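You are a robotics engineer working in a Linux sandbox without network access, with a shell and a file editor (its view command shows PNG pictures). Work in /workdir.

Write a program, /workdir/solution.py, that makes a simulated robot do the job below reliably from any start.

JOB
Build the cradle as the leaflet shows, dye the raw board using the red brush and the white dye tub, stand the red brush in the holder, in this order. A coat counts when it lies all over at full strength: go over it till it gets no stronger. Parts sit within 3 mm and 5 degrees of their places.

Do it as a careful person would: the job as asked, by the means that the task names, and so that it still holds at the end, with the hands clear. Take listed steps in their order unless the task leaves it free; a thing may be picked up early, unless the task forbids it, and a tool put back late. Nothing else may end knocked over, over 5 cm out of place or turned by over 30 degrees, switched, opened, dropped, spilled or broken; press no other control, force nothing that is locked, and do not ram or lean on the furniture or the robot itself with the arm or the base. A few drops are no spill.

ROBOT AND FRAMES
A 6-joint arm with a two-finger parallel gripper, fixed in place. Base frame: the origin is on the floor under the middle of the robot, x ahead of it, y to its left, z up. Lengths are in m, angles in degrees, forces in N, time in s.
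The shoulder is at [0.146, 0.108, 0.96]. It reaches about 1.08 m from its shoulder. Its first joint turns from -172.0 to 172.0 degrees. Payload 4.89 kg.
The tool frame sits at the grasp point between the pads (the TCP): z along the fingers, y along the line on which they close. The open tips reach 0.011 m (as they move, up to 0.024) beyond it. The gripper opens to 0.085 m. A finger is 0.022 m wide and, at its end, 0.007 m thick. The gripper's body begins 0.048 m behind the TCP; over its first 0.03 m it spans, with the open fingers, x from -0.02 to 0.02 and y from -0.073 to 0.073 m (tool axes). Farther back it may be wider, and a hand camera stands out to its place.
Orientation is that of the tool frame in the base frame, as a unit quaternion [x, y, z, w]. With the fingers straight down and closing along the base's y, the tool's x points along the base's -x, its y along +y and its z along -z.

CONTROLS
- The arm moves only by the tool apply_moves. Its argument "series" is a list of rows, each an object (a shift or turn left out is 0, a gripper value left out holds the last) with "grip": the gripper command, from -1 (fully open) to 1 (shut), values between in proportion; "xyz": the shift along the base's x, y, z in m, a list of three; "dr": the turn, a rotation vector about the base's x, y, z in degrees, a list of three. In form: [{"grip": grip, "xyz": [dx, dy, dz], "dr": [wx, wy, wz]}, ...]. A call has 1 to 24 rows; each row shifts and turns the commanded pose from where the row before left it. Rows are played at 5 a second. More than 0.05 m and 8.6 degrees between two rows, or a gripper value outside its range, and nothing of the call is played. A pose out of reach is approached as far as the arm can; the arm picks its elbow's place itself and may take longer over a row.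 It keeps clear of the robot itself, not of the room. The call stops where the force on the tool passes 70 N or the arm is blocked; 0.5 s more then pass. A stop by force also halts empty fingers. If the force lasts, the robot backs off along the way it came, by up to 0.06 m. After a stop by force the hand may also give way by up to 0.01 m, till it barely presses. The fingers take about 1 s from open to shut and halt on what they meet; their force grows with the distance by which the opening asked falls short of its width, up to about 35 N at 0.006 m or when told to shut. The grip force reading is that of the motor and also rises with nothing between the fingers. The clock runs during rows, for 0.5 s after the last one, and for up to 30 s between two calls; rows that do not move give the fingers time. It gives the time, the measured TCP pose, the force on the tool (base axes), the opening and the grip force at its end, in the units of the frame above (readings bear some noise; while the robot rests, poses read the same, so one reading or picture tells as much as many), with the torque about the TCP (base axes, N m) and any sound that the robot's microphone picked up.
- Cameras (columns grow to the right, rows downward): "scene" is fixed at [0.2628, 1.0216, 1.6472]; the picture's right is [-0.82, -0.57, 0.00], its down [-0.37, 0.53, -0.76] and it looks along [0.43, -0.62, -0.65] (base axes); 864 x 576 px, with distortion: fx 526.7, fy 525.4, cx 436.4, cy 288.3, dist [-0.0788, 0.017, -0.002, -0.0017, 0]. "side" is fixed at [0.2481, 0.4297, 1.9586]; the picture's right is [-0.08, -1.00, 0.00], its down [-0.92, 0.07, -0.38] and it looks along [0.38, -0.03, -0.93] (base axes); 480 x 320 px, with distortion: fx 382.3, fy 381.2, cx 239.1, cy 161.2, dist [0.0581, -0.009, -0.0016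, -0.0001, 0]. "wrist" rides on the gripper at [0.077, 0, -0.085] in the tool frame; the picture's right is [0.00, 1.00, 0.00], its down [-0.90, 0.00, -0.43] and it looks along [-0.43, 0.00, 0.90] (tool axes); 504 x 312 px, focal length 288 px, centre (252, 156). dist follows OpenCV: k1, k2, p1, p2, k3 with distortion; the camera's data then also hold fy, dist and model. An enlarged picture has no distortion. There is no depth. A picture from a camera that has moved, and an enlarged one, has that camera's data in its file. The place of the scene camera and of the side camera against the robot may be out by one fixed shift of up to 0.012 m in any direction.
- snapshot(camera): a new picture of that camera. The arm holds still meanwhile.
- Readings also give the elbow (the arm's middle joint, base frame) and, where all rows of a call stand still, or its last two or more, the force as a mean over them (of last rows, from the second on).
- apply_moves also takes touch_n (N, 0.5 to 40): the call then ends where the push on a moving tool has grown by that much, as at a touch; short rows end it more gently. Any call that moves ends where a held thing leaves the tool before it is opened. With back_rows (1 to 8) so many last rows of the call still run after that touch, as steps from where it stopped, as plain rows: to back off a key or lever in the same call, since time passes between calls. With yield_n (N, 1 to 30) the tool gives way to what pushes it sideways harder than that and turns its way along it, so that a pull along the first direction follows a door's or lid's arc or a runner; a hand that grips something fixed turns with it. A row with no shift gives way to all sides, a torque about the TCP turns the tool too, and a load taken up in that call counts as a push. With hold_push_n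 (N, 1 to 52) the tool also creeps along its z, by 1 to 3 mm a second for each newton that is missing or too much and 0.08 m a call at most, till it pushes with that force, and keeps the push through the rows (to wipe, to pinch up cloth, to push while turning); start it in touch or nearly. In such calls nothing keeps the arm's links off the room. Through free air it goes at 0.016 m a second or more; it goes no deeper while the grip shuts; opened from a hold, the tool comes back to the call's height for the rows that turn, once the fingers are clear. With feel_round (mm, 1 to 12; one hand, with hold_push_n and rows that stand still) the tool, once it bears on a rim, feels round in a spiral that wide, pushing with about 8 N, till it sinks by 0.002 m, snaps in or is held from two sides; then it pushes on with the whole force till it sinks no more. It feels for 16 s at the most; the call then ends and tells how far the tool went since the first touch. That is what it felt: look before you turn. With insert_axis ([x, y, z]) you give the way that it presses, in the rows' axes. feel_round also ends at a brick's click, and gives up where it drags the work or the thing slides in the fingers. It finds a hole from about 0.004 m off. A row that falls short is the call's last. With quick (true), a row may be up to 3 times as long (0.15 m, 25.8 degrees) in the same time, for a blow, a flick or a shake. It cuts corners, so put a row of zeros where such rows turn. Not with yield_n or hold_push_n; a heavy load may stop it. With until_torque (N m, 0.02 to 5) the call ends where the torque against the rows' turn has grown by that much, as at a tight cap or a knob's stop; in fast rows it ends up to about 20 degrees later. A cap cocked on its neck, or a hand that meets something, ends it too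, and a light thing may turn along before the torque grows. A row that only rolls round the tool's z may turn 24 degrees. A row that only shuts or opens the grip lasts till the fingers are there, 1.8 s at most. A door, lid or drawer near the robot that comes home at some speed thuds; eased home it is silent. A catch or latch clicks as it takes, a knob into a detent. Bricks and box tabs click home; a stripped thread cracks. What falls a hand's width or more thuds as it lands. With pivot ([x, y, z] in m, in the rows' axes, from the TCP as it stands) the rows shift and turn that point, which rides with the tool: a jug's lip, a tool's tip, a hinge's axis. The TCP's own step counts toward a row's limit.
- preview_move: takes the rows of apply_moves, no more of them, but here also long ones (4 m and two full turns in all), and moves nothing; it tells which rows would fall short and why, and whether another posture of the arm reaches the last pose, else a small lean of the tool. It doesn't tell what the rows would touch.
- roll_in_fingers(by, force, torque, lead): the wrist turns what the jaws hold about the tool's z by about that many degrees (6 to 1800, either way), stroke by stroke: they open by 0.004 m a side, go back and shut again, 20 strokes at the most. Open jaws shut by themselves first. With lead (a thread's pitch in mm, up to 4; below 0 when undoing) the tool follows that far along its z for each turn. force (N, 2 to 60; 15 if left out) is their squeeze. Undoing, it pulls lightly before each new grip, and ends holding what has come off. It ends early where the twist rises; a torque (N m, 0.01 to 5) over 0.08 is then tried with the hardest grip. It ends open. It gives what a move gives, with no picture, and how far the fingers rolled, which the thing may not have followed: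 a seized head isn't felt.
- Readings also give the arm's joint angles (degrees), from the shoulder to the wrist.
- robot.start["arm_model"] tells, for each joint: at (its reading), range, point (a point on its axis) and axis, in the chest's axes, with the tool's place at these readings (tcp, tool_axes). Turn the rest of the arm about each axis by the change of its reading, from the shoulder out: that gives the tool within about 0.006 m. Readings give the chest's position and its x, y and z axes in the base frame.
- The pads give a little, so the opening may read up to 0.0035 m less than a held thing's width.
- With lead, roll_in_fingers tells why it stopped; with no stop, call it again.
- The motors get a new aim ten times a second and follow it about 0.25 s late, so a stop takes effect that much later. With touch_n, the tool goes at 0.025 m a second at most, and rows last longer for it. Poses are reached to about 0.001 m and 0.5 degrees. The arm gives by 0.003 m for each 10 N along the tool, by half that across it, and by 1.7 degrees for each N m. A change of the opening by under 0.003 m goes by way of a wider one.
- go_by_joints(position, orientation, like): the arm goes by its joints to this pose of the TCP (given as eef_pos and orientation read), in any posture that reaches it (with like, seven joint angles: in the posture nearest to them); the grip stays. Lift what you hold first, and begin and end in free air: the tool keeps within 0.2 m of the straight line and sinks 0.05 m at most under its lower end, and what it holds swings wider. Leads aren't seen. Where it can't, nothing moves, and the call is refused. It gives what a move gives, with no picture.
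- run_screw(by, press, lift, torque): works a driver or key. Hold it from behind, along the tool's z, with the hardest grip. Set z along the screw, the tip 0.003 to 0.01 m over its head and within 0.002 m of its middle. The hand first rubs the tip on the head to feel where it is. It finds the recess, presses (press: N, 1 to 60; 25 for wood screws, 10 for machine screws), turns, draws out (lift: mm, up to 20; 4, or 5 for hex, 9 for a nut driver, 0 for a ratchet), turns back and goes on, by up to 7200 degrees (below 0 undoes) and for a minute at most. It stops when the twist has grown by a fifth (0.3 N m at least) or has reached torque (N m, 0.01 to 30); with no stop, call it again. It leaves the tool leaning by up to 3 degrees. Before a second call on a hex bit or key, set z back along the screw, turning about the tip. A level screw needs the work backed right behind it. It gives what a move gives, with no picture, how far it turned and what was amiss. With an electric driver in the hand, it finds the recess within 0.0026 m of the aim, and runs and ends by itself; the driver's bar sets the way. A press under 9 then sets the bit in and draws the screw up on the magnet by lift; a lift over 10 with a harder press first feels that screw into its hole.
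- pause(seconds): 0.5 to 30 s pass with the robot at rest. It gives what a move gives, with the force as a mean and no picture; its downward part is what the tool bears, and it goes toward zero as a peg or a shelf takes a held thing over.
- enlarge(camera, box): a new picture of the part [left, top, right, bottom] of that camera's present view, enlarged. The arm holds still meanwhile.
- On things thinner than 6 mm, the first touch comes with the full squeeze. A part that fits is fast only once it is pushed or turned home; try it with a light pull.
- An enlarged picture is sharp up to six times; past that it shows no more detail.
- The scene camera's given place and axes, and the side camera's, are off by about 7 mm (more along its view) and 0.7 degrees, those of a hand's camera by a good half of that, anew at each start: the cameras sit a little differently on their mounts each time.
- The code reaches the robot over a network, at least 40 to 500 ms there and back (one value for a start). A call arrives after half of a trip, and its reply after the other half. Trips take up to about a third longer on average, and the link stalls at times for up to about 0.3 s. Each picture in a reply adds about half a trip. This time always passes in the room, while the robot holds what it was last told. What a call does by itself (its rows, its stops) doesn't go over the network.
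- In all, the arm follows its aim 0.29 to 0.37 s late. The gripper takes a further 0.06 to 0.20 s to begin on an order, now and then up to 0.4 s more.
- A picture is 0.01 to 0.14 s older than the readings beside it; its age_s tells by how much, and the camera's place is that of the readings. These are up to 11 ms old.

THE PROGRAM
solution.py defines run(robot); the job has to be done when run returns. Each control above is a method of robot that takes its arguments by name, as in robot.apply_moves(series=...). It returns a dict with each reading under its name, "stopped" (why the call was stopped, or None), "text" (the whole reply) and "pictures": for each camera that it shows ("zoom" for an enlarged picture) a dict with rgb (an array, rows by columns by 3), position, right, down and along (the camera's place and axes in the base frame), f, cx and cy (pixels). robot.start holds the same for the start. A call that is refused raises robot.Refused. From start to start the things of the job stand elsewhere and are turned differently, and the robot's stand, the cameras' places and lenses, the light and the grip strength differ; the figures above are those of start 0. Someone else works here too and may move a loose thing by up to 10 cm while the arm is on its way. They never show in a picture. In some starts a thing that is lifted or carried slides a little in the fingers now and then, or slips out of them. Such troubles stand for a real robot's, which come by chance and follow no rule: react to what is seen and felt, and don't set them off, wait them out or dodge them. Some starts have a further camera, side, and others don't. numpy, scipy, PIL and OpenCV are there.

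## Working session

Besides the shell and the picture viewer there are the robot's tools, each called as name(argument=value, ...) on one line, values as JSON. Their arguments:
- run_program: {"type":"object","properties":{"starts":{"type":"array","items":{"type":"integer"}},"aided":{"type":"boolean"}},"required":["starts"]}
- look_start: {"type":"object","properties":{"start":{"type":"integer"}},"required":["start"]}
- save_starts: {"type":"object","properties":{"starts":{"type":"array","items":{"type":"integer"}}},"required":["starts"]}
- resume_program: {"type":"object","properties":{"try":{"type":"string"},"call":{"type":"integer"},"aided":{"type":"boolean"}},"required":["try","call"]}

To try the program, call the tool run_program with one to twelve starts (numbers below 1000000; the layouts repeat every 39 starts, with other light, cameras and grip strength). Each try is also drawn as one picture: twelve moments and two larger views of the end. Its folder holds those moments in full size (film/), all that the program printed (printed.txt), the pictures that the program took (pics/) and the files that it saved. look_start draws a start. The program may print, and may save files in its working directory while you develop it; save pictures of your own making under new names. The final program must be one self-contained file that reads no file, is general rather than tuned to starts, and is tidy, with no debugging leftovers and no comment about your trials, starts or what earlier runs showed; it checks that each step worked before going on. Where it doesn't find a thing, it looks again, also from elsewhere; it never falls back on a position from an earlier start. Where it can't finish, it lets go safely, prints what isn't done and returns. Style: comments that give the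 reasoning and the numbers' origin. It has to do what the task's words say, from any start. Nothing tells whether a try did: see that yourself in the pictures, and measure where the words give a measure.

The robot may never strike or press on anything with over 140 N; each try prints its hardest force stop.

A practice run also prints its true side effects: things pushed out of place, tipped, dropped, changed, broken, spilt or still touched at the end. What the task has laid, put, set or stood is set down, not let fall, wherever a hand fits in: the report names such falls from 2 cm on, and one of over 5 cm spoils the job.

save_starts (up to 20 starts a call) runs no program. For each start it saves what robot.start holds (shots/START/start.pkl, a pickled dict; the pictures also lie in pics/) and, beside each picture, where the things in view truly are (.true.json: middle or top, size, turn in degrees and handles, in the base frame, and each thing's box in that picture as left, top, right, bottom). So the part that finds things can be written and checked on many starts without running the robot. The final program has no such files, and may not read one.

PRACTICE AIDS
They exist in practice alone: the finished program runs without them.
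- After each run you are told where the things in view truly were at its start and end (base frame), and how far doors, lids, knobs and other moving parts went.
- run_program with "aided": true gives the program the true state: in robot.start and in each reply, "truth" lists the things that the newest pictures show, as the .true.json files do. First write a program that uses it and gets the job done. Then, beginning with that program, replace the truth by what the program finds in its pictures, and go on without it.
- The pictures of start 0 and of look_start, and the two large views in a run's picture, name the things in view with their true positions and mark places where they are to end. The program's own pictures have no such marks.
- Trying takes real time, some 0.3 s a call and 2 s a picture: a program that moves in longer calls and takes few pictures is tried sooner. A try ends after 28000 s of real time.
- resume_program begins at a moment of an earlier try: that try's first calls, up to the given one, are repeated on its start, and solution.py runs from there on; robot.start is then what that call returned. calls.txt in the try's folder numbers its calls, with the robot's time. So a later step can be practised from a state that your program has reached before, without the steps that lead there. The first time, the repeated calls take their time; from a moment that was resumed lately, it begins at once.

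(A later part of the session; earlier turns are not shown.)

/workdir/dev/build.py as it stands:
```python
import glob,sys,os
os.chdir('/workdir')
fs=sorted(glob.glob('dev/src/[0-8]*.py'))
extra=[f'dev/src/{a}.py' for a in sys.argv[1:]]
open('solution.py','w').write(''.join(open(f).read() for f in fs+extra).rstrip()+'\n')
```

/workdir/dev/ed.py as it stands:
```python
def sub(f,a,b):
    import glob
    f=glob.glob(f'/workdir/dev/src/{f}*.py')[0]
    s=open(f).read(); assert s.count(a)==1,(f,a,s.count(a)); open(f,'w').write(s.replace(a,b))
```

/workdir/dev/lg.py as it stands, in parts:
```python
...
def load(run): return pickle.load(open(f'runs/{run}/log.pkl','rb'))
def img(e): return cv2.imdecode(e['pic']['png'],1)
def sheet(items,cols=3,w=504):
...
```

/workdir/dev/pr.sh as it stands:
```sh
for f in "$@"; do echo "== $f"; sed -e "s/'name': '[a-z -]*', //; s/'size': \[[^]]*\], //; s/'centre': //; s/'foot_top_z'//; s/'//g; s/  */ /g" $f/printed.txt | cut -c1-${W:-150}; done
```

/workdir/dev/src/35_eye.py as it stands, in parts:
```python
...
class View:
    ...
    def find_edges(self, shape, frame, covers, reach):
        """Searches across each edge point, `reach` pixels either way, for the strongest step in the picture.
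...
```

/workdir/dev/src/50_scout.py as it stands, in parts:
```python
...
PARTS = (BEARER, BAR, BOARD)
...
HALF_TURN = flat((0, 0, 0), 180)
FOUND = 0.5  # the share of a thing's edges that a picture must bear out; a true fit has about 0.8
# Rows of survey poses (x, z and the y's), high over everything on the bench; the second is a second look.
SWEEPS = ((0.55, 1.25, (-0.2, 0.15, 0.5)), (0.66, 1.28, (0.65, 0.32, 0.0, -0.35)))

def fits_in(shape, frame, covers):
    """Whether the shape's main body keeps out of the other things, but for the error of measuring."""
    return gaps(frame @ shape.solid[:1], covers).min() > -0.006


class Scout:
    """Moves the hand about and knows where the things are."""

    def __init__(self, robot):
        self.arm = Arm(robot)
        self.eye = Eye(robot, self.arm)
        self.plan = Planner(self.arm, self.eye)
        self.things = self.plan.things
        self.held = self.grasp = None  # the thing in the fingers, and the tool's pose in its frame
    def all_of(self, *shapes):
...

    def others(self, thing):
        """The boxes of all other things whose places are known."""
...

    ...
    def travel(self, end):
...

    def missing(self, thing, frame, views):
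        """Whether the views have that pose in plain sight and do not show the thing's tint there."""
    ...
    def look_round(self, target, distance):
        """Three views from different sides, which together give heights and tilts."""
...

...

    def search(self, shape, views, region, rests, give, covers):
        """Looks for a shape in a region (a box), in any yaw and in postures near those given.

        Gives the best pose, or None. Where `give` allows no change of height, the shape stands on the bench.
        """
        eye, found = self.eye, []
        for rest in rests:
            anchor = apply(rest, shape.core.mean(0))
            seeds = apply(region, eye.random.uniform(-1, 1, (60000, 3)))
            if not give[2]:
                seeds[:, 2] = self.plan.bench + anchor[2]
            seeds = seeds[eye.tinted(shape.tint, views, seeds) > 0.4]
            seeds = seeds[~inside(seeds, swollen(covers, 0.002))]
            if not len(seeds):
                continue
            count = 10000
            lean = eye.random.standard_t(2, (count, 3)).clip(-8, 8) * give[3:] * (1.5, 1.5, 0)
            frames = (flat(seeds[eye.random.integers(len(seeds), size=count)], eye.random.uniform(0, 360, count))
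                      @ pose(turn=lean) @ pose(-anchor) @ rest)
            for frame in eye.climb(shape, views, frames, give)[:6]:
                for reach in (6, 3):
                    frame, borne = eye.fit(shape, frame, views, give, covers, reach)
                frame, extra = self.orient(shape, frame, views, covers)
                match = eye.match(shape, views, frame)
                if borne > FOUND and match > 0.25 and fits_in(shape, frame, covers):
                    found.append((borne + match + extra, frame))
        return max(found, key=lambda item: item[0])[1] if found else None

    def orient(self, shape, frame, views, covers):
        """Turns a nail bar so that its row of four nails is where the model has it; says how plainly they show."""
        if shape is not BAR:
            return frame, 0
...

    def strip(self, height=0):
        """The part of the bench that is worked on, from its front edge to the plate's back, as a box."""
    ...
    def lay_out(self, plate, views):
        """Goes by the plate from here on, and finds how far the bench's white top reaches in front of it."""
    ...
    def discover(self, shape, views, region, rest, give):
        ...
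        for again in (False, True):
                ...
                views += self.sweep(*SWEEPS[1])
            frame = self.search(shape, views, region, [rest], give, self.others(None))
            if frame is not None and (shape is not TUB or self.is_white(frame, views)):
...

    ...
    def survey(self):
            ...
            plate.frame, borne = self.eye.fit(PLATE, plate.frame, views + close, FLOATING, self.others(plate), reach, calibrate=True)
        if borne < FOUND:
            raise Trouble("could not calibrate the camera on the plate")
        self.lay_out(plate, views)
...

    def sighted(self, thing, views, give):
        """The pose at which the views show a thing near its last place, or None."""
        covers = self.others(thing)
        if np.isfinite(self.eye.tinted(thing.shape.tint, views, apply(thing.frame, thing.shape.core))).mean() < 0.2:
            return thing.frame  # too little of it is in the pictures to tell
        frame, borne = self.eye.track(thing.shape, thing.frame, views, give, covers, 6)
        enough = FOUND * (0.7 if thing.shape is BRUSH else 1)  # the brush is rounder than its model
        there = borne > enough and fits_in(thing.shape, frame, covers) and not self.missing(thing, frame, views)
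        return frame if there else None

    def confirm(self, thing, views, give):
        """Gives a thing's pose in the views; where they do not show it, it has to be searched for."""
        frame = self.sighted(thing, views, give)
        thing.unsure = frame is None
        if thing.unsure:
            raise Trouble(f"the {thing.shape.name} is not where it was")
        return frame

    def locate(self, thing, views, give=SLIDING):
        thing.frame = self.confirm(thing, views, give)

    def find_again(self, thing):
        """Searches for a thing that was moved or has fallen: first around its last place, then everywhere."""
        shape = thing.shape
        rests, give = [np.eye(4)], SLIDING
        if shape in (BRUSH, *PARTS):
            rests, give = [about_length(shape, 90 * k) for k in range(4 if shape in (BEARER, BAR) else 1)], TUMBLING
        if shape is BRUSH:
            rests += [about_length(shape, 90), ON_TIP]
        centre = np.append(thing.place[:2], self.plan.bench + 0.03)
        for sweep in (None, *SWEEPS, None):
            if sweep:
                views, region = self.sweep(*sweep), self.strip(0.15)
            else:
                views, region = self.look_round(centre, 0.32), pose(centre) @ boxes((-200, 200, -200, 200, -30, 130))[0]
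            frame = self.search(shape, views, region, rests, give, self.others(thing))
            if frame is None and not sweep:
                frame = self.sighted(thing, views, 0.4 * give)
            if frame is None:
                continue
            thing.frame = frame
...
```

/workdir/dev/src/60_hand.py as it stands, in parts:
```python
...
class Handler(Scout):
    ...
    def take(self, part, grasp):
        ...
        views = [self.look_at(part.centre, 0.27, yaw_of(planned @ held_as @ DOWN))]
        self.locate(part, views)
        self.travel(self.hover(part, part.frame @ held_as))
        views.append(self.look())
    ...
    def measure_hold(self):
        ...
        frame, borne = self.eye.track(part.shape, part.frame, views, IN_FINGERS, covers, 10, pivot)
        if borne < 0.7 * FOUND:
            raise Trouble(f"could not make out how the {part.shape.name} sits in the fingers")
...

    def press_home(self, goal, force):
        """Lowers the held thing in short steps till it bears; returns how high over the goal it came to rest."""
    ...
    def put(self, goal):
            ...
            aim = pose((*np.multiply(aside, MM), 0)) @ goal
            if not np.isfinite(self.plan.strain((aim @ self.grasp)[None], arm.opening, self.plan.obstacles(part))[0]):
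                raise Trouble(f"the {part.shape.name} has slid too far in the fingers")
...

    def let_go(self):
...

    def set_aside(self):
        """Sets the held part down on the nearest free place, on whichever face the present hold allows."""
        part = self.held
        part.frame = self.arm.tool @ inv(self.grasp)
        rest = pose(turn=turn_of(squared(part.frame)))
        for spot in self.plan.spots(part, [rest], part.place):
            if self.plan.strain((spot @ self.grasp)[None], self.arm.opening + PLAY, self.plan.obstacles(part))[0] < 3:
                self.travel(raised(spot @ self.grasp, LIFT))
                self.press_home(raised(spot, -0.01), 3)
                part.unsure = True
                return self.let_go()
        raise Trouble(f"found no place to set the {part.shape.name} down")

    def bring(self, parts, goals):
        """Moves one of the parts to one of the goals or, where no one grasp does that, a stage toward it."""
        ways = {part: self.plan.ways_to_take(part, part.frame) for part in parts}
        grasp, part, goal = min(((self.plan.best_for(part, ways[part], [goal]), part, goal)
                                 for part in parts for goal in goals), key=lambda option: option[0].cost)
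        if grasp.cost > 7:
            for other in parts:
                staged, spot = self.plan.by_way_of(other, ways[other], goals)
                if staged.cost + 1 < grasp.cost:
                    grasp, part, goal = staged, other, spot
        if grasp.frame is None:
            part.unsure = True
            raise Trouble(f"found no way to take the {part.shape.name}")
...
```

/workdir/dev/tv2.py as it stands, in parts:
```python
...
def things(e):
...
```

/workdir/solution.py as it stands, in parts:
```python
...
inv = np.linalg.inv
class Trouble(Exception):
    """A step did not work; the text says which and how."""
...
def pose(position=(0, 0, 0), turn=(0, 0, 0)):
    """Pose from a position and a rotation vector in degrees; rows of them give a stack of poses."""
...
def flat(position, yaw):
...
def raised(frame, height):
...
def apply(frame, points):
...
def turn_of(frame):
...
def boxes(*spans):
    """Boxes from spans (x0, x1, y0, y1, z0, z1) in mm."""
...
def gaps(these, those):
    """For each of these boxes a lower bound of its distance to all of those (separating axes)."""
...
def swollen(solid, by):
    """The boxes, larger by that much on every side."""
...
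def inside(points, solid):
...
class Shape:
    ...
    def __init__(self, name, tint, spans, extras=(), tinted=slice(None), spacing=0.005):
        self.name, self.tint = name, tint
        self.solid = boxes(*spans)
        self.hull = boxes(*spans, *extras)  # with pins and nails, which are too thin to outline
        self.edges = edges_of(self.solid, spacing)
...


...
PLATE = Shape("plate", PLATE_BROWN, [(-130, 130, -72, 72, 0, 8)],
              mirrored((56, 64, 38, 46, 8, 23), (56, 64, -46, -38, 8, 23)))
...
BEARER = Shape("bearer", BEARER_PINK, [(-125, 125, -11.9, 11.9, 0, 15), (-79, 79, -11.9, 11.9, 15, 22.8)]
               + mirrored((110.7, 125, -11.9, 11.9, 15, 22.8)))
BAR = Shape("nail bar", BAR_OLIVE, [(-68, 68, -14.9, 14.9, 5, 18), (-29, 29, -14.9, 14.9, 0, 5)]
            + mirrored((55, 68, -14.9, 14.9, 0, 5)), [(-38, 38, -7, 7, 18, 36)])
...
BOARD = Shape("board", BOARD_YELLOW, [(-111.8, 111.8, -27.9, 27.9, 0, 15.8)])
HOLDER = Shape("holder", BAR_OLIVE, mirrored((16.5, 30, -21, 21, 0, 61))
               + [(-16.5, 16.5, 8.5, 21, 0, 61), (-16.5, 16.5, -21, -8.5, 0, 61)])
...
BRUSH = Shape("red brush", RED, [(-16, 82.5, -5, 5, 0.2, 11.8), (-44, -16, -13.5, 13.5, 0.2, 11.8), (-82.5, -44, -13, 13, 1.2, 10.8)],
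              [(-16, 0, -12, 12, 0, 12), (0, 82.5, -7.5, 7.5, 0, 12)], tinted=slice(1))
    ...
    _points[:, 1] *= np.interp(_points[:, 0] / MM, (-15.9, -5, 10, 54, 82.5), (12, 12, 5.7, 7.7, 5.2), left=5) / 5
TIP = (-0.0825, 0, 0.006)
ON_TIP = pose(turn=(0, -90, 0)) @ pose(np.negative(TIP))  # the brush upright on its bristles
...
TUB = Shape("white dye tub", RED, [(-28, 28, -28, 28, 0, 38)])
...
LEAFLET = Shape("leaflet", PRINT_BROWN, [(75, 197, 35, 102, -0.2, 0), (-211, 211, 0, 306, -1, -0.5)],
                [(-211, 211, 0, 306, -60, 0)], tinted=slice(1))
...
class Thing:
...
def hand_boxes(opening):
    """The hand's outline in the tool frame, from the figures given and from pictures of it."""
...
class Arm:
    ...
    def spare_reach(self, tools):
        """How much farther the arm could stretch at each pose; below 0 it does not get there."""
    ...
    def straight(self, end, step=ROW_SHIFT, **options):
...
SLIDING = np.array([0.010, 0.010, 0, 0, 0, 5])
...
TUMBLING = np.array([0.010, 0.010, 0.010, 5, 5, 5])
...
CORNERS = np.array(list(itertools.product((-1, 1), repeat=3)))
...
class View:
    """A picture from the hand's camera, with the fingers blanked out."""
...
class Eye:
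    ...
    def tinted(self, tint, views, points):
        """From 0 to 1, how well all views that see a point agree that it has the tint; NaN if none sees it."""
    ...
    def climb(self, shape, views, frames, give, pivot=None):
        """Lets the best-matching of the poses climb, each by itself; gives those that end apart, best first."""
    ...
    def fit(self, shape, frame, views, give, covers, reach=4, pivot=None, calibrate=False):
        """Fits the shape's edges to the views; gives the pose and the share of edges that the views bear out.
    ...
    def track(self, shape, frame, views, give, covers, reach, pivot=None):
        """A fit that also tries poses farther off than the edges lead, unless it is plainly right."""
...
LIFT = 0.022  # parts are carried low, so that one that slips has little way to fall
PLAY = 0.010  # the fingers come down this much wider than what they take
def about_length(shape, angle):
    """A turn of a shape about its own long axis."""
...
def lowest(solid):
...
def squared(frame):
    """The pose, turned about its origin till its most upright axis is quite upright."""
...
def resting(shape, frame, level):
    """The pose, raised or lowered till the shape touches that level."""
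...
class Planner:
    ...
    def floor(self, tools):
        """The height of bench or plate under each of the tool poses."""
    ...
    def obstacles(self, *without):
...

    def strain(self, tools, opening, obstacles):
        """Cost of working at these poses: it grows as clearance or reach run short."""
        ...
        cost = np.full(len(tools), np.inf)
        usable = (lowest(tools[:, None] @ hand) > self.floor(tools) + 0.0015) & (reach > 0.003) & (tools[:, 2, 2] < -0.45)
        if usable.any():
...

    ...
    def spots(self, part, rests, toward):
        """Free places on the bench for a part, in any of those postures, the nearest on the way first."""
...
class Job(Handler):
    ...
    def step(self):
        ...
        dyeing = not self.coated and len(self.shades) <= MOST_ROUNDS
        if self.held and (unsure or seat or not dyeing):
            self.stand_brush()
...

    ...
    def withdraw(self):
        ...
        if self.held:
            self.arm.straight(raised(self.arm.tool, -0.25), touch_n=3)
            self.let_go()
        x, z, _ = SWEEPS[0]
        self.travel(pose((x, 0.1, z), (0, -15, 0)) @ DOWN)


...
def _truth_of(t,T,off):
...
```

View /workdir/runs/020_start8/film.png

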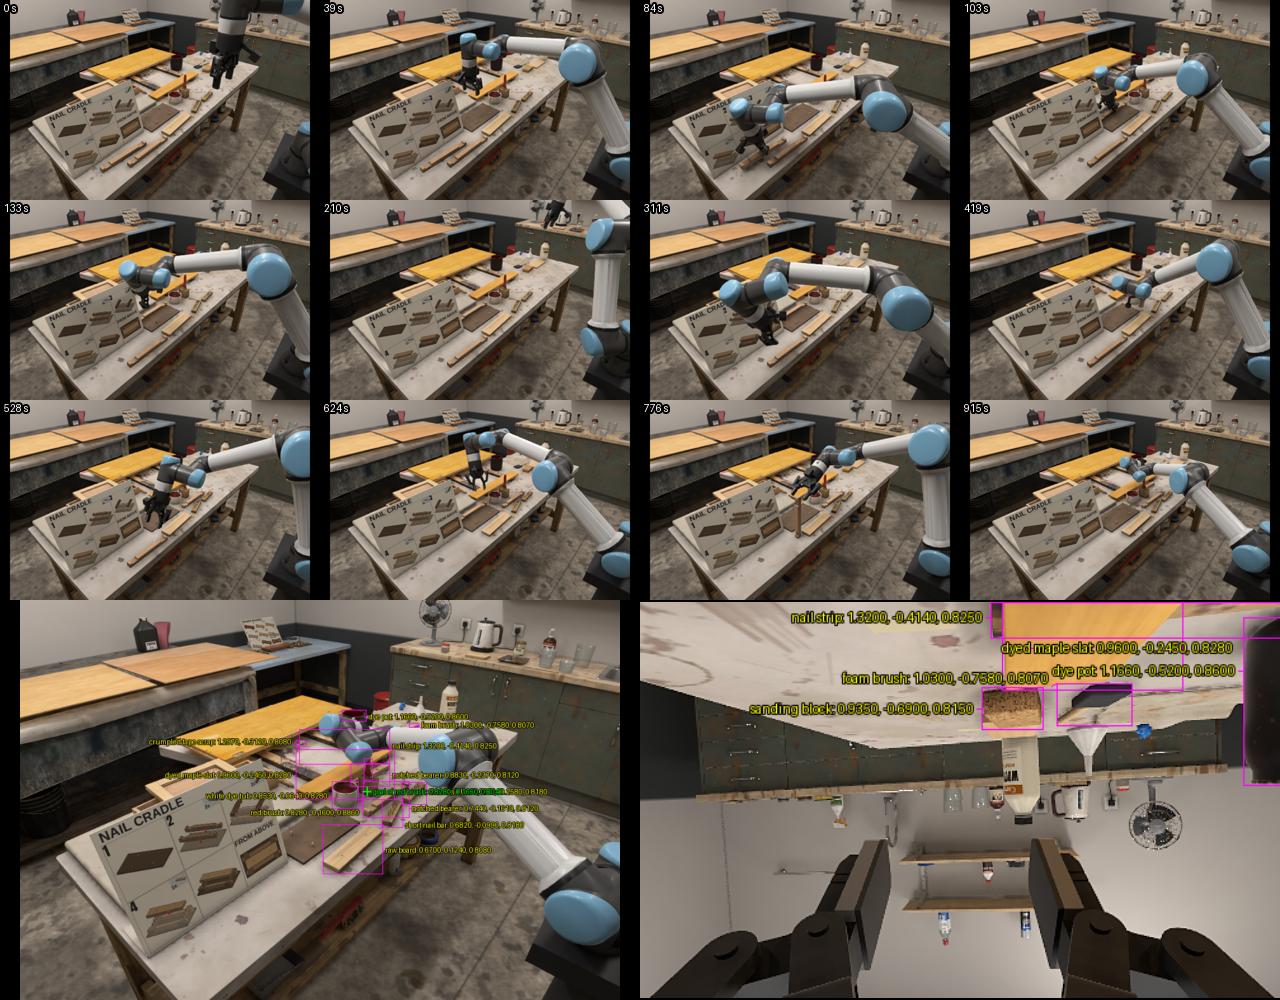

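View /workdir/dev/s.png

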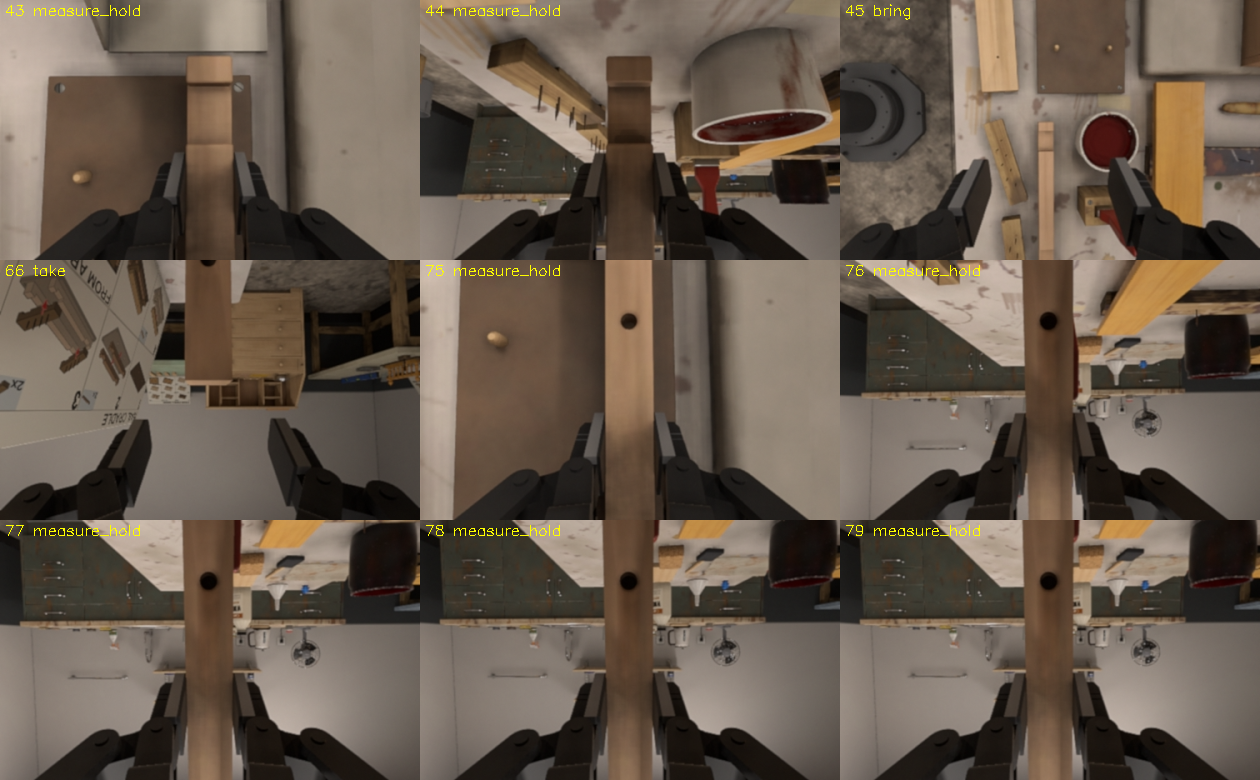

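```bash
cd /workdir/dev && python3 - <<'E'
from ed import sub
s=open('src/50_scout.py').read()
a=s.index('def fits_in'); b=s.index('class Scout:'); s=s[:a]+s[b:]
a=s.index('    def search(self'); b=s.index('    def orient(')
s=s[:a]+'''    def possible(self, shape, frame, covers):
        """Whether a thing can lie at that pose: on something and in nothing, but for the error of measuring."""
        large = covers[np.linalg.norm(covers[:, :3, :3], axis=1).max(1) > 0.01]  # dowels do go into a bearer
        ground = lowest(frame @ shape.hull) - self.plan.floor(frame[None])[0]
        return (gaps(frame @ shape.solid[:1], large).min() > -0.006
                and min(ground, gaps(frame @ shape.hull, covers).min()) < 0.008)

    def search(self, shape, views, region, rests, give, covers):
        """Looks for a shape in a region (a box), in any yaw and in postures near those given.

        Gives a score and the best pose, or 0 and None.
        Where `give` allows no change of height, the shape stands on the bench.
        """
        eye, found = self.eye, [(0, None)]
        for rest in rests:
            anchor = apply(rest, shape.core.mean(0))
            seeds = apply(region, eye.random.uniform(-1, 1, (60000, 3)))
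            if not give[2]:
                seeds[:, 2] = self.plan.bench + anchor[2]
            seeds = seeds[eye.tinted(shape.tint, views, seeds) > 0.4]
            seeds = seeds[~inside(seeds, swollen(covers, 0.002))]
            if not len(seeds):
                continue
            count = 10000
            lean = eye.random.standard_t(2, (count, 3)).clip(-8, 8) * give[3:] * (1.5, 1.5, 0)
            frames = (flat(seeds[eye.random.integers(len(seeds), size=count)], eye.random.uniform(0, 360, count))
                      @ pose(turn=lean) @ pose(-anchor) @ rest)
            for frame in eye.climb(shape, views, frames, give)[:6]:
                for reach in (6, 3):
                    frame, borne = eye.fit(shape, frame, views, give, covers, reach)
                frame, extra = self.orient(shape, frame, views, covers)
                match = eye.match(shape, views, frame)
                if borne > shape.enough and match > 0.25 and (shape is PLATE or self.possible(shape, frame, covers)):
                    found.append((borne + match + extra, frame))
        return max(found, key=lambda item: item[0])

'''+s[b:]
s=s.replace("frame = self.search(shape, views, region, [rest], give, self.others(None))","_, frame = self.search(shape, views, region, [rest], give, self.others(None))")
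s=s.replace("        if borne < FOUND:\n            raise Trouble(\"could not calibrate","        if borne < PLATE.enough:\n            raise Trouble(\"could not calibrate")
s=s.replace("FOUND = 0.5  # the share of a thing's edges that a picture must bear out; a true fit has about 0.8\n","")
a=s.index('    def sighted(self')
s=s[:a]+'''    def sighted(self, thing, views, give):
        """The pose at which the views show a thing near its last place, or None."""
        shape, covers = thing.shape, self.others(thing)
        frame, borne = self.eye.track(shape, thing.frame, views, give, covers, 6)
        there = borne > shape.enough and self.possible(shape, frame, covers) and not self.missing(thing, frame, views)
        return frame if there else None

    def confirm(self, thing, views, give):
        """Gives a thing's pose in the views; where they do not show it, it has to be searched for."""
        core = apply(thing.frame, thing.shape.core)
        if np.isfinite(self.eye.tinted(thing.shape.tint, views, core)).mean() < 0.2:
            return thing.frame  # too little of it is in the pictures to tell
        frame = self.sighted(thing, views, give)
        thing.unsure = frame is None
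        if thing.unsure:
            raise Trouble(f"the {thing.shape.name} is not where it was")
        return frame

    def locate(self, thing, views, give=SLIDING):
        thing.frame = self.confirm(thing, views, give)

    def hunt(self, thing, views, region):
        """Searches a region for a loose thing, lying in any way that it can."""
        shape, covers = thing.shape, self.others(thing)
        if shape not in (BRUSH, *PARTS):
            return self.search(shape, views, region, [np.eye(4)], SLIDING, covers)
        rests = [about_length(shape, 90 * k) for k in range(4 if shape in (BEARER, BAR) else 1)]
        score, frame = self.search(shape, views, region, rests + [ON_TIP] * (shape is BRUSH), TUMBLING, covers)
        if frame is not None:  # what lies nearly flat on the bench lies quite flat
            level = resting(shape, squared(frame), self.plan.bench)
            if abs(apply(level @ shape.hull, CORNERS) - apply(frame @ shape.hull, CORNERS)).max() < 0.003:
                frame = self.eye.fit(shape, level, views, SLIDING, covers, 2)[0]
        return score, frame

    def find_again(self, thing):
        """Searches for a thing that was moved or has fallen: first around its last place, then everywhere."""
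        shape, found = thing.shape, []
        for sweep in (None, *SWEEPS):
            centre = np.append(thing.centre[:2], self.plan.bench + 0.03)
            if sweep:
                views, region = self.sweep(*sweep), self.strip(0.15)
            else:
                views, region = self.look_round(centre, 0.32), pose(centre) @ boxes((-200, 200, -200, 200, -30, 130))[0]
            score, frame = self.hunt(thing, views, region)
            if frame is not None and (sweep or np.linalg.norm(frame[:2, 3] - centre[:2]) > 0.1):
                views = self.look_round(apply(frame, shape.middle[:3, 3]), 0.28)  # it was too far off to measure well
                score, frame = self.hunt(thing, views, swollen(frame @ shape.hull, 0.03)[0])
            if frame is None and not sweep:  # the search by colour misses what is half hidden
                score, frame = 1, self.sighted(thing, views, 0.4 * TUMBLING if shape is BRUSH else SLIDING)
            if frame is not None:
                found.append((score, frame))
                if score > CERTAIN:
                    break
        if not found:
            raise Trouble(f"did not find the {shape.name} again")
        thing.frame, thing.unsure = max(found, key=lambda item: item[0])[1], False
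'''
s=s.replace("# Rows of survey","CERTAIN = 1.2  # a search scores edges and tint, each up to 1\n# Rows of survey")
open('src/50_scout.py','w').write(s)
sub('20','''        self.name, self.tint = name, tint
''','''        self.name, self.tint = name, tint
        self.enough = 0.5  # the share of its edges that pictures must bear out; a true fit has about 0.8
''')
sub('20','''TIP = (-0.0825''','''BRUSH.enough = 0.38  # it is rounder than its model
TIP = (-0.0825''')
sub('60','''borne < 0.7 * FOUND''','''borne < 0.35''')
sub('60','''        self.locate(part, views)
        part.frame = self.orient(''','''        part.frame = self.eye.fit(shape, part.frame, views, SLIDING, self.others(part))[0]
        part.frame = self.orient(''')
sub('60','''            if not np.isfinite(self.plan.strain((aim @ self.grasp)[None], arm.opening, self.plan.obstacles(part))[0]):''',
'''            tool = raised(aim @ self.grasp, 0.003)  # it may drop that last bit if the fingertips land first
            if not np.isfinite(self.plan.strain(tool[None], arm.opening, self.plan.obstacles(part))[0]):''')
s=open('src/60_hand.py').read()
a=s.index('    def set_aside'); b=s.index('    def bring(')
s=s[:a]+'''    def set_aside(self):
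        """Sets the held part down on the nearest free place, on a face that the present hold allows."""
        part, hand = self.held, hand_boxes(self.arm.opening + PLAY)
        part.frame = self.arm.tool @ inv(self.grasp)
        rests = [about_length(part.shape, 90 * k) @ inv(part.shape.middle) for k in range(4)]
        rests = [pose(turn=turn_of(rest)) for rest in rests if (rest @ self.grasp)[2, 2] < -0.2]
        for spot in self.plan.spots(part, rests or [pose(turn=turn_of(squared(part.frame)))], part.place):
            tool = spot @ self.grasp
            tool = raised(tool, np.clip(self.plan.bench + 0.002 - lowest(tool @ hand), 0, 0.015))
            if self.plan.strain(tool[None], self.arm.opening + PLAY, self.plan.obstacles(part), steep=0.2)[0] < 3:
                self.travel(raised(tool, LIFT))
                self.press_home(raised(tool @ inv(self.grasp), -0.006), 3)
                part.unsure = True
                return self.let_go()
        raise Trouble(f"found no place to set the {part.shape.name} down")

    def give_up_hold(self):
        """As a last resort lowers the held thing where it is, as far as the hand has room, and lets go."""
        tools = pose(np.outer(np.arange(0, 0.3, 0.005), (0, 0, -1))) @ self.arm.tool
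        room = self.plan.room(tools, hand_boxes(self.arm.opening + PLAY), self.plan.obstacles(self.held))
        clear = np.cumprod((room > 0.012) & (self.arm.spare_reach(tools) > 0)).sum()
        self.arm.straight(tools[max(clear - 1, 0)], touch_n=3)
        self.let_go()

'''+s[b:]
open('src/60_hand.py','w').write(s)
sub('40','''    def strain(self, tools, opening, obstacles):''','''    def strain(self, tools, opening, obstacles, steep=0.45):''')
sub('40','''(tools[:, 2, 2] < -0.45)''','''(tools[:, 2, 2] < -steep)''')
sub('70','''        if self.held and (unsure or seat or not dyeing):''','''        if self.held and self.held.shape is not BRUSH:
            self.set_aside()
        elif self.held and (unsure or seat or not dyeing):''')
sub('70','''            self.arm.straight(raised(self.arm.tool, -0.25), touch_n=3)
            self.let_go()
''','''            self.give_up_hold()
''')
E
cat > t3.py <<'E'
# replay of hunts on look_round triples of a log: every loose thing near the middle is searched as if lost
import sys,time; sys.path[:0]=['.','dev']
import lg,pickle,solution as S
from solution import *
from solution import _truth_of
SH={s.name:s for s in (PLATE,LEAFLET,HOLDER,BRUSH,TUB,BOARD,BEARER,BAR)}
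class R:
    def __init__(s,n): s.start=pickle.load(open(f'shots/{n%39}/start.pkl','rb'))
def state(run,e):
    j=Job(R(int(run.split('start')[1]))); j.eye.given_mount=e['mount']; j.eye.correction=e['correction']; j.eye.white=e['white']; j.plan.lay_out(e['origin']); j.plan.front=0.2
    for n,f,u in e['things']: t=Thing(SH[n],f); t.unsure=u; j.things.append(t)
    return j
def view(j,e,i=0):
    p=dict(e['pic']); p['rgb']=lg.img(e)[:,:,::-1].copy(); v=View(j.eye,p,e['reading']['gripper_width']); v.index=i; return v
if __name__=='__main__':
    run=sys.argv[1]; L=lg.load(run)
    for i in map(int,sys.argv[2:]):
        j=state(run,L[i]); V=[view(j,L[k],k) for k in(i,i+1,i+2)]; T=[x for k in(i,i+1,i+2) for x in L[k]['truth']]
        cam=V[1].camera; c=cam[:3,3]+cam[:3,2]*(0.83-cam[2,3])/cam[2,2]
        lost=[t for t in j.things if t.unsure]
        for t in lost+[t for t in j.all_of(TUB,BRUSH,*PARTS) if not t.unsure and np.linalg.norm(t.centre[:2]-c[:2])<0.16]:
            t0=time.time(); sc,f=j.hunt(t,V,pose(c)@boxes((-200,200,-200,200,-30,130))[0])
            print(run,i,'LOST' if t.unsure else '',t.shape.name,round(float(sc),2),f'{np.linalg.norm(f[:2,3]-c[:2])*1000:.0f}mm '+_truth_of(Thing(t.shape,f),T,0) if f is not None else None,f'{time.time()-t0:.0f}s',flush=True)
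            if t.unsure and f is not None and sc>CERTAIN: t.frame,t.unsure=f,False
E
cd ..; python3 dev/build.py 90_dev; for s in 1 4 5 6 7 8; do echo $s $(grep -o "^find_again.*# [0-9]*" runs/020_start$s/printed.txt | sed 's/.*# //'); done
(python3 -W ignore dev/t3.py 020_start8 13 46 57 67; python3 -W ignore dev/t3.py 020_start1 13 32;  python3 -W ignore dev/t3.py 020_start4 13 35 ) > dev/o1.txt 2>&1 &
(python3 -W ignore dev/t3.py 020_start6 13 32 ; python3 -W ignore dev/t3.py 020_start7 13 33;  python3 -W ignore dev/t3.py 020_start5 13 ) > dev/o2.txt 2>&1; wait; cat dev/o1.txt dev/o2.txt | sed 's/  */ /g'
```

```text
1 13 32 51 70
4 13 35 54 79
5 13 30 49 68 87
6 13 32 51 70 104 112 134
7 13 33 52 71 96
8 13 35 46 57 67
020_start8 13 LOST bearer 1.39 16mm err [ 0.4 1. -0.9] yaw -0.0 15s
020_start8 46 LOST bearer 1.65 140mm err [ 0.5 1.1 -0.3] yaw -0.3 15s
020_start8 46 red brush 1.72 170mm err [ 2.2 -5.4 -3.8] 7s
020_start8 46 white dye tub 1.64 85mm err [ 0.2 0.6 -0.3] 1s
020_start8 46 nail bar 2.0 112mm err [ 0.2 0.5 -0.3] yaw -0.5 15s
020_start8 57 LOST bearer 1.36 17mm err [ 0.8 1. -0.4] yaw 0.0 15s
020_start8 67 LOST bearer 0.0 None 14s
020_start1 13 LOST bearer 1.59 18mm err [ 0.2 0.3 -0.8] yaw -0.1 16s
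020_start1 32 LOST bearer 0.0 None 13s
020_start1 32 bearer 1.69 13mm err [ 0.1 1.1 -0.4] yaw 0.1 14s
020_start4 13 LOST bearer 1.21 7mm err [ 0. -0.3 -1.4] yaw -0.0 tilt 90/0 14s
020_start4 35 LOST bearer 1.4 240mm err [ 16.4 102.2 118.6] yaw 56.2 tilt 79/0 12s
020_start4 35 bearer 1.63 14mm err [ 0.8 -0.4 -0.5] yaw 0.4 15s
020_start6 13 LOST bearer 1.55 15mm err [ 0.4 -1.6 -0.3] yaw -0.1 15s
020_start6 32 LOST bearer 0.0 None 13s
020_start6 32 bearer 1.66 17mm err [-0.3 -2. -0.1] yaw -0.1 15s
020_start7 13 LOST bearer 1.37 30mm err [-0.7 1.2 -1. ] yaw 0.1 tilt 90/0 15s
020_start7 33 LOST bearer 1.5 5mm err [-0.8 1.5 -0.3] yaw 0.1 15s
020_start5 13 LOST bearer 1.27 29mm err [ 1.8 0.2 -0.6] yaw -0.2 tilt 90/0 14s
```

```bash
cd /workdir; cat > dev/t4.py <<'E'
import sys; sys.path[:0]=['.','dev']
from t3 import *
out=[]
for run,i in eval(sys.argv[1]):
    L=lg.load(run); j=state(run,L[i]); V=[view(j,L[k],k) for k in(i,i+1,i+2)]; T=[x for k in(i,i+1,i+2) for x in L[k]['truth']]
    cam=V[1].camera; c=cam[:3,3]+cam[:3,2]*(0.83-cam[2,3])/cam[2,2]
    x=min([x for x in T if 'bearer' in x['name']],key=lambda x:np.linalg.norm(c-x['centre']))
    f0=flat(np.array(x['centre'])-(0,0,0.012),x['yaw']); t=min(j.all_of(BEARER),key=lambda t:np.linalg.norm(t.centre-c)); cov=j.others(t); res=[]
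    for k in range(4):
        f=f0@about_length(BEARER,90*k)
        for reach in(6,3): f,b=j.eye.fit(BEARER,f,V,TUMBLING,cov,reach)
        n=sum(len(v.find_edges(BEARER,f,cov,1.5)[0]) for v in V)
        res.append(f"{k*90}: q{b:.2f} n{n} m{j.eye.match(BEARER,V,f):.2f} ok{int(j.possible(BEARER,f,cov))}")
    print(run,i,*res,sep=' | '); out+=[(f'{run} {k}',lg.img(L[k])) for k in(i,i+1,i+2)]
lg.sheet(out[:9],3,420)
E
python3 -W ignore dev/t4.py "[('020_start4',13),('020_start7',13),('020_start5',13),('020_start8',13),('020_start8',46),('020_start1',13),('020_start1',32),('020_start6',13),('020_start6',32),('020_start4',35)]"
```

```text
020_start4 | 13 | 0: q0.83 n698 m0.56 ok1 | 90: q0.62 n686 m0.51 ok1 | 180: q0.69 n589 m0.59 ok1 | 270: q0.70 n611 m0.50 ok1
020_start7 | 13 | 0: q0.88 n722 m0.63 ok1 | 90: q0.70 n709 m0.48 ok1 | 180: q0.74 n611 m0.59 ok1 | 270: q0.75 n630 m0.53 ok1
020_start5 | 13 | 0: q0.79 n662 m0.62 ok1 | 90: q0.59 n621 m0.54 ok1 | 180: q0.68 n548 m0.62 ok1 | 270: q0.64 n585 m0.54 ok1
020_start8 | 13 | 0: q0.79 n555 m0.61 ok1 | 90: q0.62 n457 m0.46 ok1 | 180: q0.69 n449 m0.58 ok1 | 270: q0.62 n469 m0.52 ok1
020_start8 | 46 | 0: q0.89 n369 m0.76 ok1 | 90: q0.76 n335 m0.70 ok1 | 180: q0.87 n270 m0.73 ok1 | 270: q0.75 n367 m0.73 ok1
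020_start1 | 13 | 0: q0.91 n583 m0.68 ok1 | 90: q0.73 n566 m0.62 ok1 | 180: q0.79 n478 m0.71 ok1 | 270: q0.76 n550 m0.60 ok1
020_start1 | 32 | 0: q0.00 n541 m0.77 ok0 | 90: q0.95 n267 m0.69 ok0 | 180: q0.00 n213 m0.77 ok0 | 270: q0.25 n186 m0.54 ok0
020_start6 | 13 | 0: q0.88 n577 m0.67 ok1 | 90: q0.66 n556 m0.65 ok1 | 180: q0.80 n464 m0.69 ok1 | 270: q0.70 n539 m0.60 ok1
020_start6 | 32 | 0: q0.91 n563 m0.76 ok1 | 90: q0.70 n530 m0.66 ok1 | 180: q0.78 n449 m0.73 ok1 | 270: q0.74 n513 m0.72 ok1
020_start4 | 35 | 0: q0.95 n522 m0.73 ok0 | 90: q0.00 n349 m0.49 ok0 | 180: q0.41 n331 m0.68 ok0 | 270: q0.74 n325 m0.67 ok0
```

View /workdir/dev/s.png

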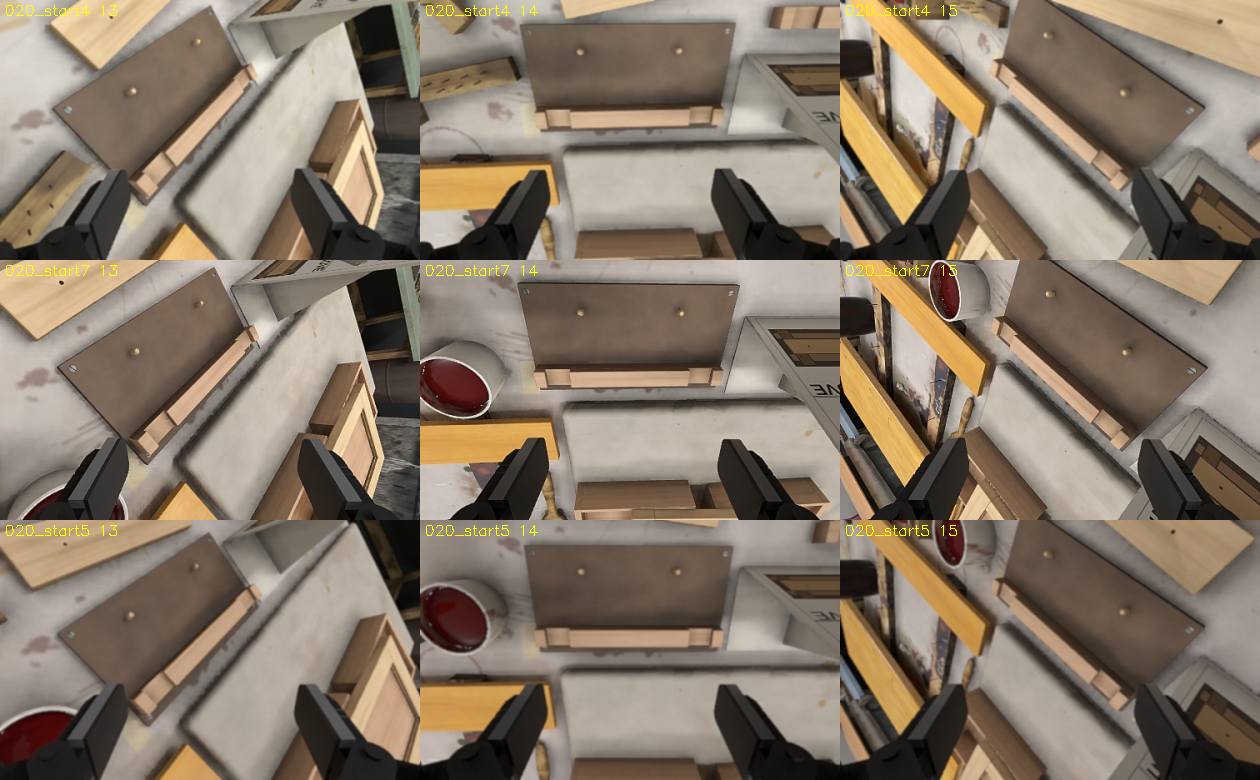

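```bash
cd /workdir/dev && python3 - <<'E'
from ed import sub
sub('50','''        if frame is not None:  # what lies nearly flat on the bench lies quite flat
            level = resting(shape, squared(frame), self.plan.bench)
            if abs(apply(level @ shape.hull, CORNERS) - apply(frame @ shape.hull, CORNERS)).max() < 0.003:
                frame = self.eye.fit(shape, level, views, SLIDING, covers, 2)[0]
        return score, frame
''','''        if frame is None:
            return 0, None
        if shape is BEARER:
            frame = self.which_face(frame, views, covers)
        level = resting(shape, squared(frame), self.plan.bench)  # what lies nearly flat on the bench lies quite flat
        if abs(apply(level @ shape.hull, CORNERS) - apply(frame @ shape.hull, CORNERS)).max() < 0.003:
            frame = self.eye.fit(shape, level, views, SLIDING, covers, 2)[0]
        return score, frame

    def which_face(self, frame, views, covers):
        """A bearer is nearly square: of the ways it can lie along a line, takes that with most edges borne out."""
        upright, ways = np.degrees(np.arctan2(-frame[2, 1], frame[2, 2])), []
        for roll in (0, *(upright + np.arange(0, 360, 90))):
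            turned = frame @ about_length(BEARER, roll)
            for reach in (6, 3):
                turned, borne = self.eye.fit(BEARER, turned, views, TUMBLING, covers, reach)
            edges = sum(len(view.find_edges(BEARER, turned, covers, 2)[0]) for view in views)
            ways.append((edges * (borne - 0.6), turned))  # an edge that does not show counts against it
        return max(ways, key=lambda way: way[0])[1]
''')
E
cd ..; python3 dev/build.py 90_dev; python3 - <<'E'
import sys; sys.path[:0]=['.']
from solution import *
f=flat((0,0,0),30)@about_length(BEARER,33); u=np.degrees(np.arctan2(-f[2, 1], f[2, 2])); print(u,(f@about_length(BEARER,u))[2].round(2))
E
(python3 -W ignore dev/t3.py 020_start8 13 57; python3 -W ignore dev/t3.py 020_start1 13;  python3 -W ignore dev/t3.py 020_start4 13;  python3 -W ignore dev/t3.py 020_start6 104 ) > dev/o1.txt 2>&1 &
(python3 -W ignore dev/t3.py 020_start6 13 112 134 ; python3 -W ignore dev/t3.py 020_start7 13 ;  python3 -W ignore dev/t3.py 020_start5 13 ) > dev/o2.txt 2>&1; wait; cat dev/o1.txt dev/o2.txt | sed 's/  */ /g'; W=135 dev/pr.sh runs/020_start6 | sed -n '70,95p'
```

```text
-33.0 [ 0. -0.  1.  0.]
020_start8 13 LOST bearer 1.39 16mm err [ 0.4 1. -0.8] yaw -0.0 16s
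020_start8 57 LOST bearer 1.36 17mm err [ 0.7 1. -0.4] yaw -0.0 17s
020_start1 13 LOST bearer 1.59 18mm err [ 0.2 0.3 -0.8] yaw -0.1 19s
020_start4 13 LOST bearer 1.21 18mm err [ 0.9 -0.3 -0.3] yaw 0.0 18s
020_start6 104 LOST bearer 1.56 20mm err [ 0.7 -2. -1.3] yaw 0.1 tilt 180/180 19s
020_start6 104 bearer 1.6 34mm err [-0.2 -2. -0.1] yaw -0.1 18s
020_start6 13 LOST bearer 1.55 15mm err [ 0.4 -1.6 -0.3] yaw -0.1 17s
020_start6 112 LOST bearer 1.55 16mm err [ 0.6 -1.2 -0.3] yaw -0.1 17s
020_start6 134 LOST bearer 0.0 None 13s
020_start6 134 bearer 1.62 24mm err [ 0.5 -2. -1.3] yaw 0.1 tilt 180/180 17s
020_start7 13 LOST bearer 1.37 18mm err [-0.9 1.3 -0.1] yaw 0.1 20s
020_start5 13 LOST bearer 1.27 17mm err [1.6 0.2 0.3] yaw -0.2 17s
 pressed left 15.8 off [1.1 0.4] F [-0.5 -0.3 3.9]
find_again bearer [0.607 0.449 0.806] # 104
 found q0.83 [0.608 0.461 0.823] bearer err [ 0.8 -2. -1.3] yaw 0.1 tilt 180/180
take bearer t=1083.6 cost 5.8 roll 5 w 0.024 at [-16. 0. 32.] z [-0. -0. -1.]
 sight #107/1 q0.88 bearer err [-0.4 -1.9 -0.1] yaw -0.1
 sight #108/1 q0.74 bearer err [-0.9 -2.1 -0.1] yaw -0.1
 sight #108/2 q0.80 bearer err [-0.7 -1.9 -0.1] yaw -0.1
 hold #109 q0.93 moved [-0.8 -0.4 -1.3] [ 0. -0.1 0. ] bearer err [ 0.2 -1.1 -1.4] yaw -0.0 tilt 5/4
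 hold #110 q0.98 moved [-0.1 0.1 -0.7] [-0. 1.4 -0. ] bearer err [-0. -0.8 0.4] yaw 0.4 tilt 1/2
 pressed left 0.3 off [-0.1 -0. ] F [-1.4 0.8 4. ]
 sight #111/1 q0.95 bearer NONE bearer err [ 0.2 -0.6 -0.1] yaw 0.0
Setback: the bearer is not where it was
find_again bearer [0.797 0.138 0.809] # 112
 sight #114/3 q0.87 bearer NONE bearer err [ 0.2 -0.6 -0.1] yaw 0.0
 sight #130/3 q0.30 bearer err [-10.6 21. 47. ] yaw 1.2 tilt 174/180
Setback: did not find the bearer again
find_again bearer [0.596 0.483 0.871] # 134
 sight #136/3 q0.87 bearer NONE bearer err [-10.6 21. 47. ] yaw 1.2 tilt 174/180
 sight #152/3 q0.86 bearer NONE bearer err [-8.6 27.7 38. ] yaw -2.6 tilt 168/180
Setback: did not find the bearer again
Traceback (most recent call last):
 File "solution.py", line 1525, in run
 try: _run(robot)
 ~~~~^^^^^^^
 File "solution.py", line 1463, in run
 undone = job.work()
```

```bash
cd /workdir; python3 -W ignore dev/mk.py 361,37 0 2>&1 | tail -3 | cut -c1-200; python3 dev/build.py 90_dev
```

```text
             ^^^^^^^^^^^^^^^
AttributeError: 'NoneType' object has no attribute 'find_edges'
 earer c0.6 r0 t15 edge 1000 high 0 tub 0 t37 cpu 5
```

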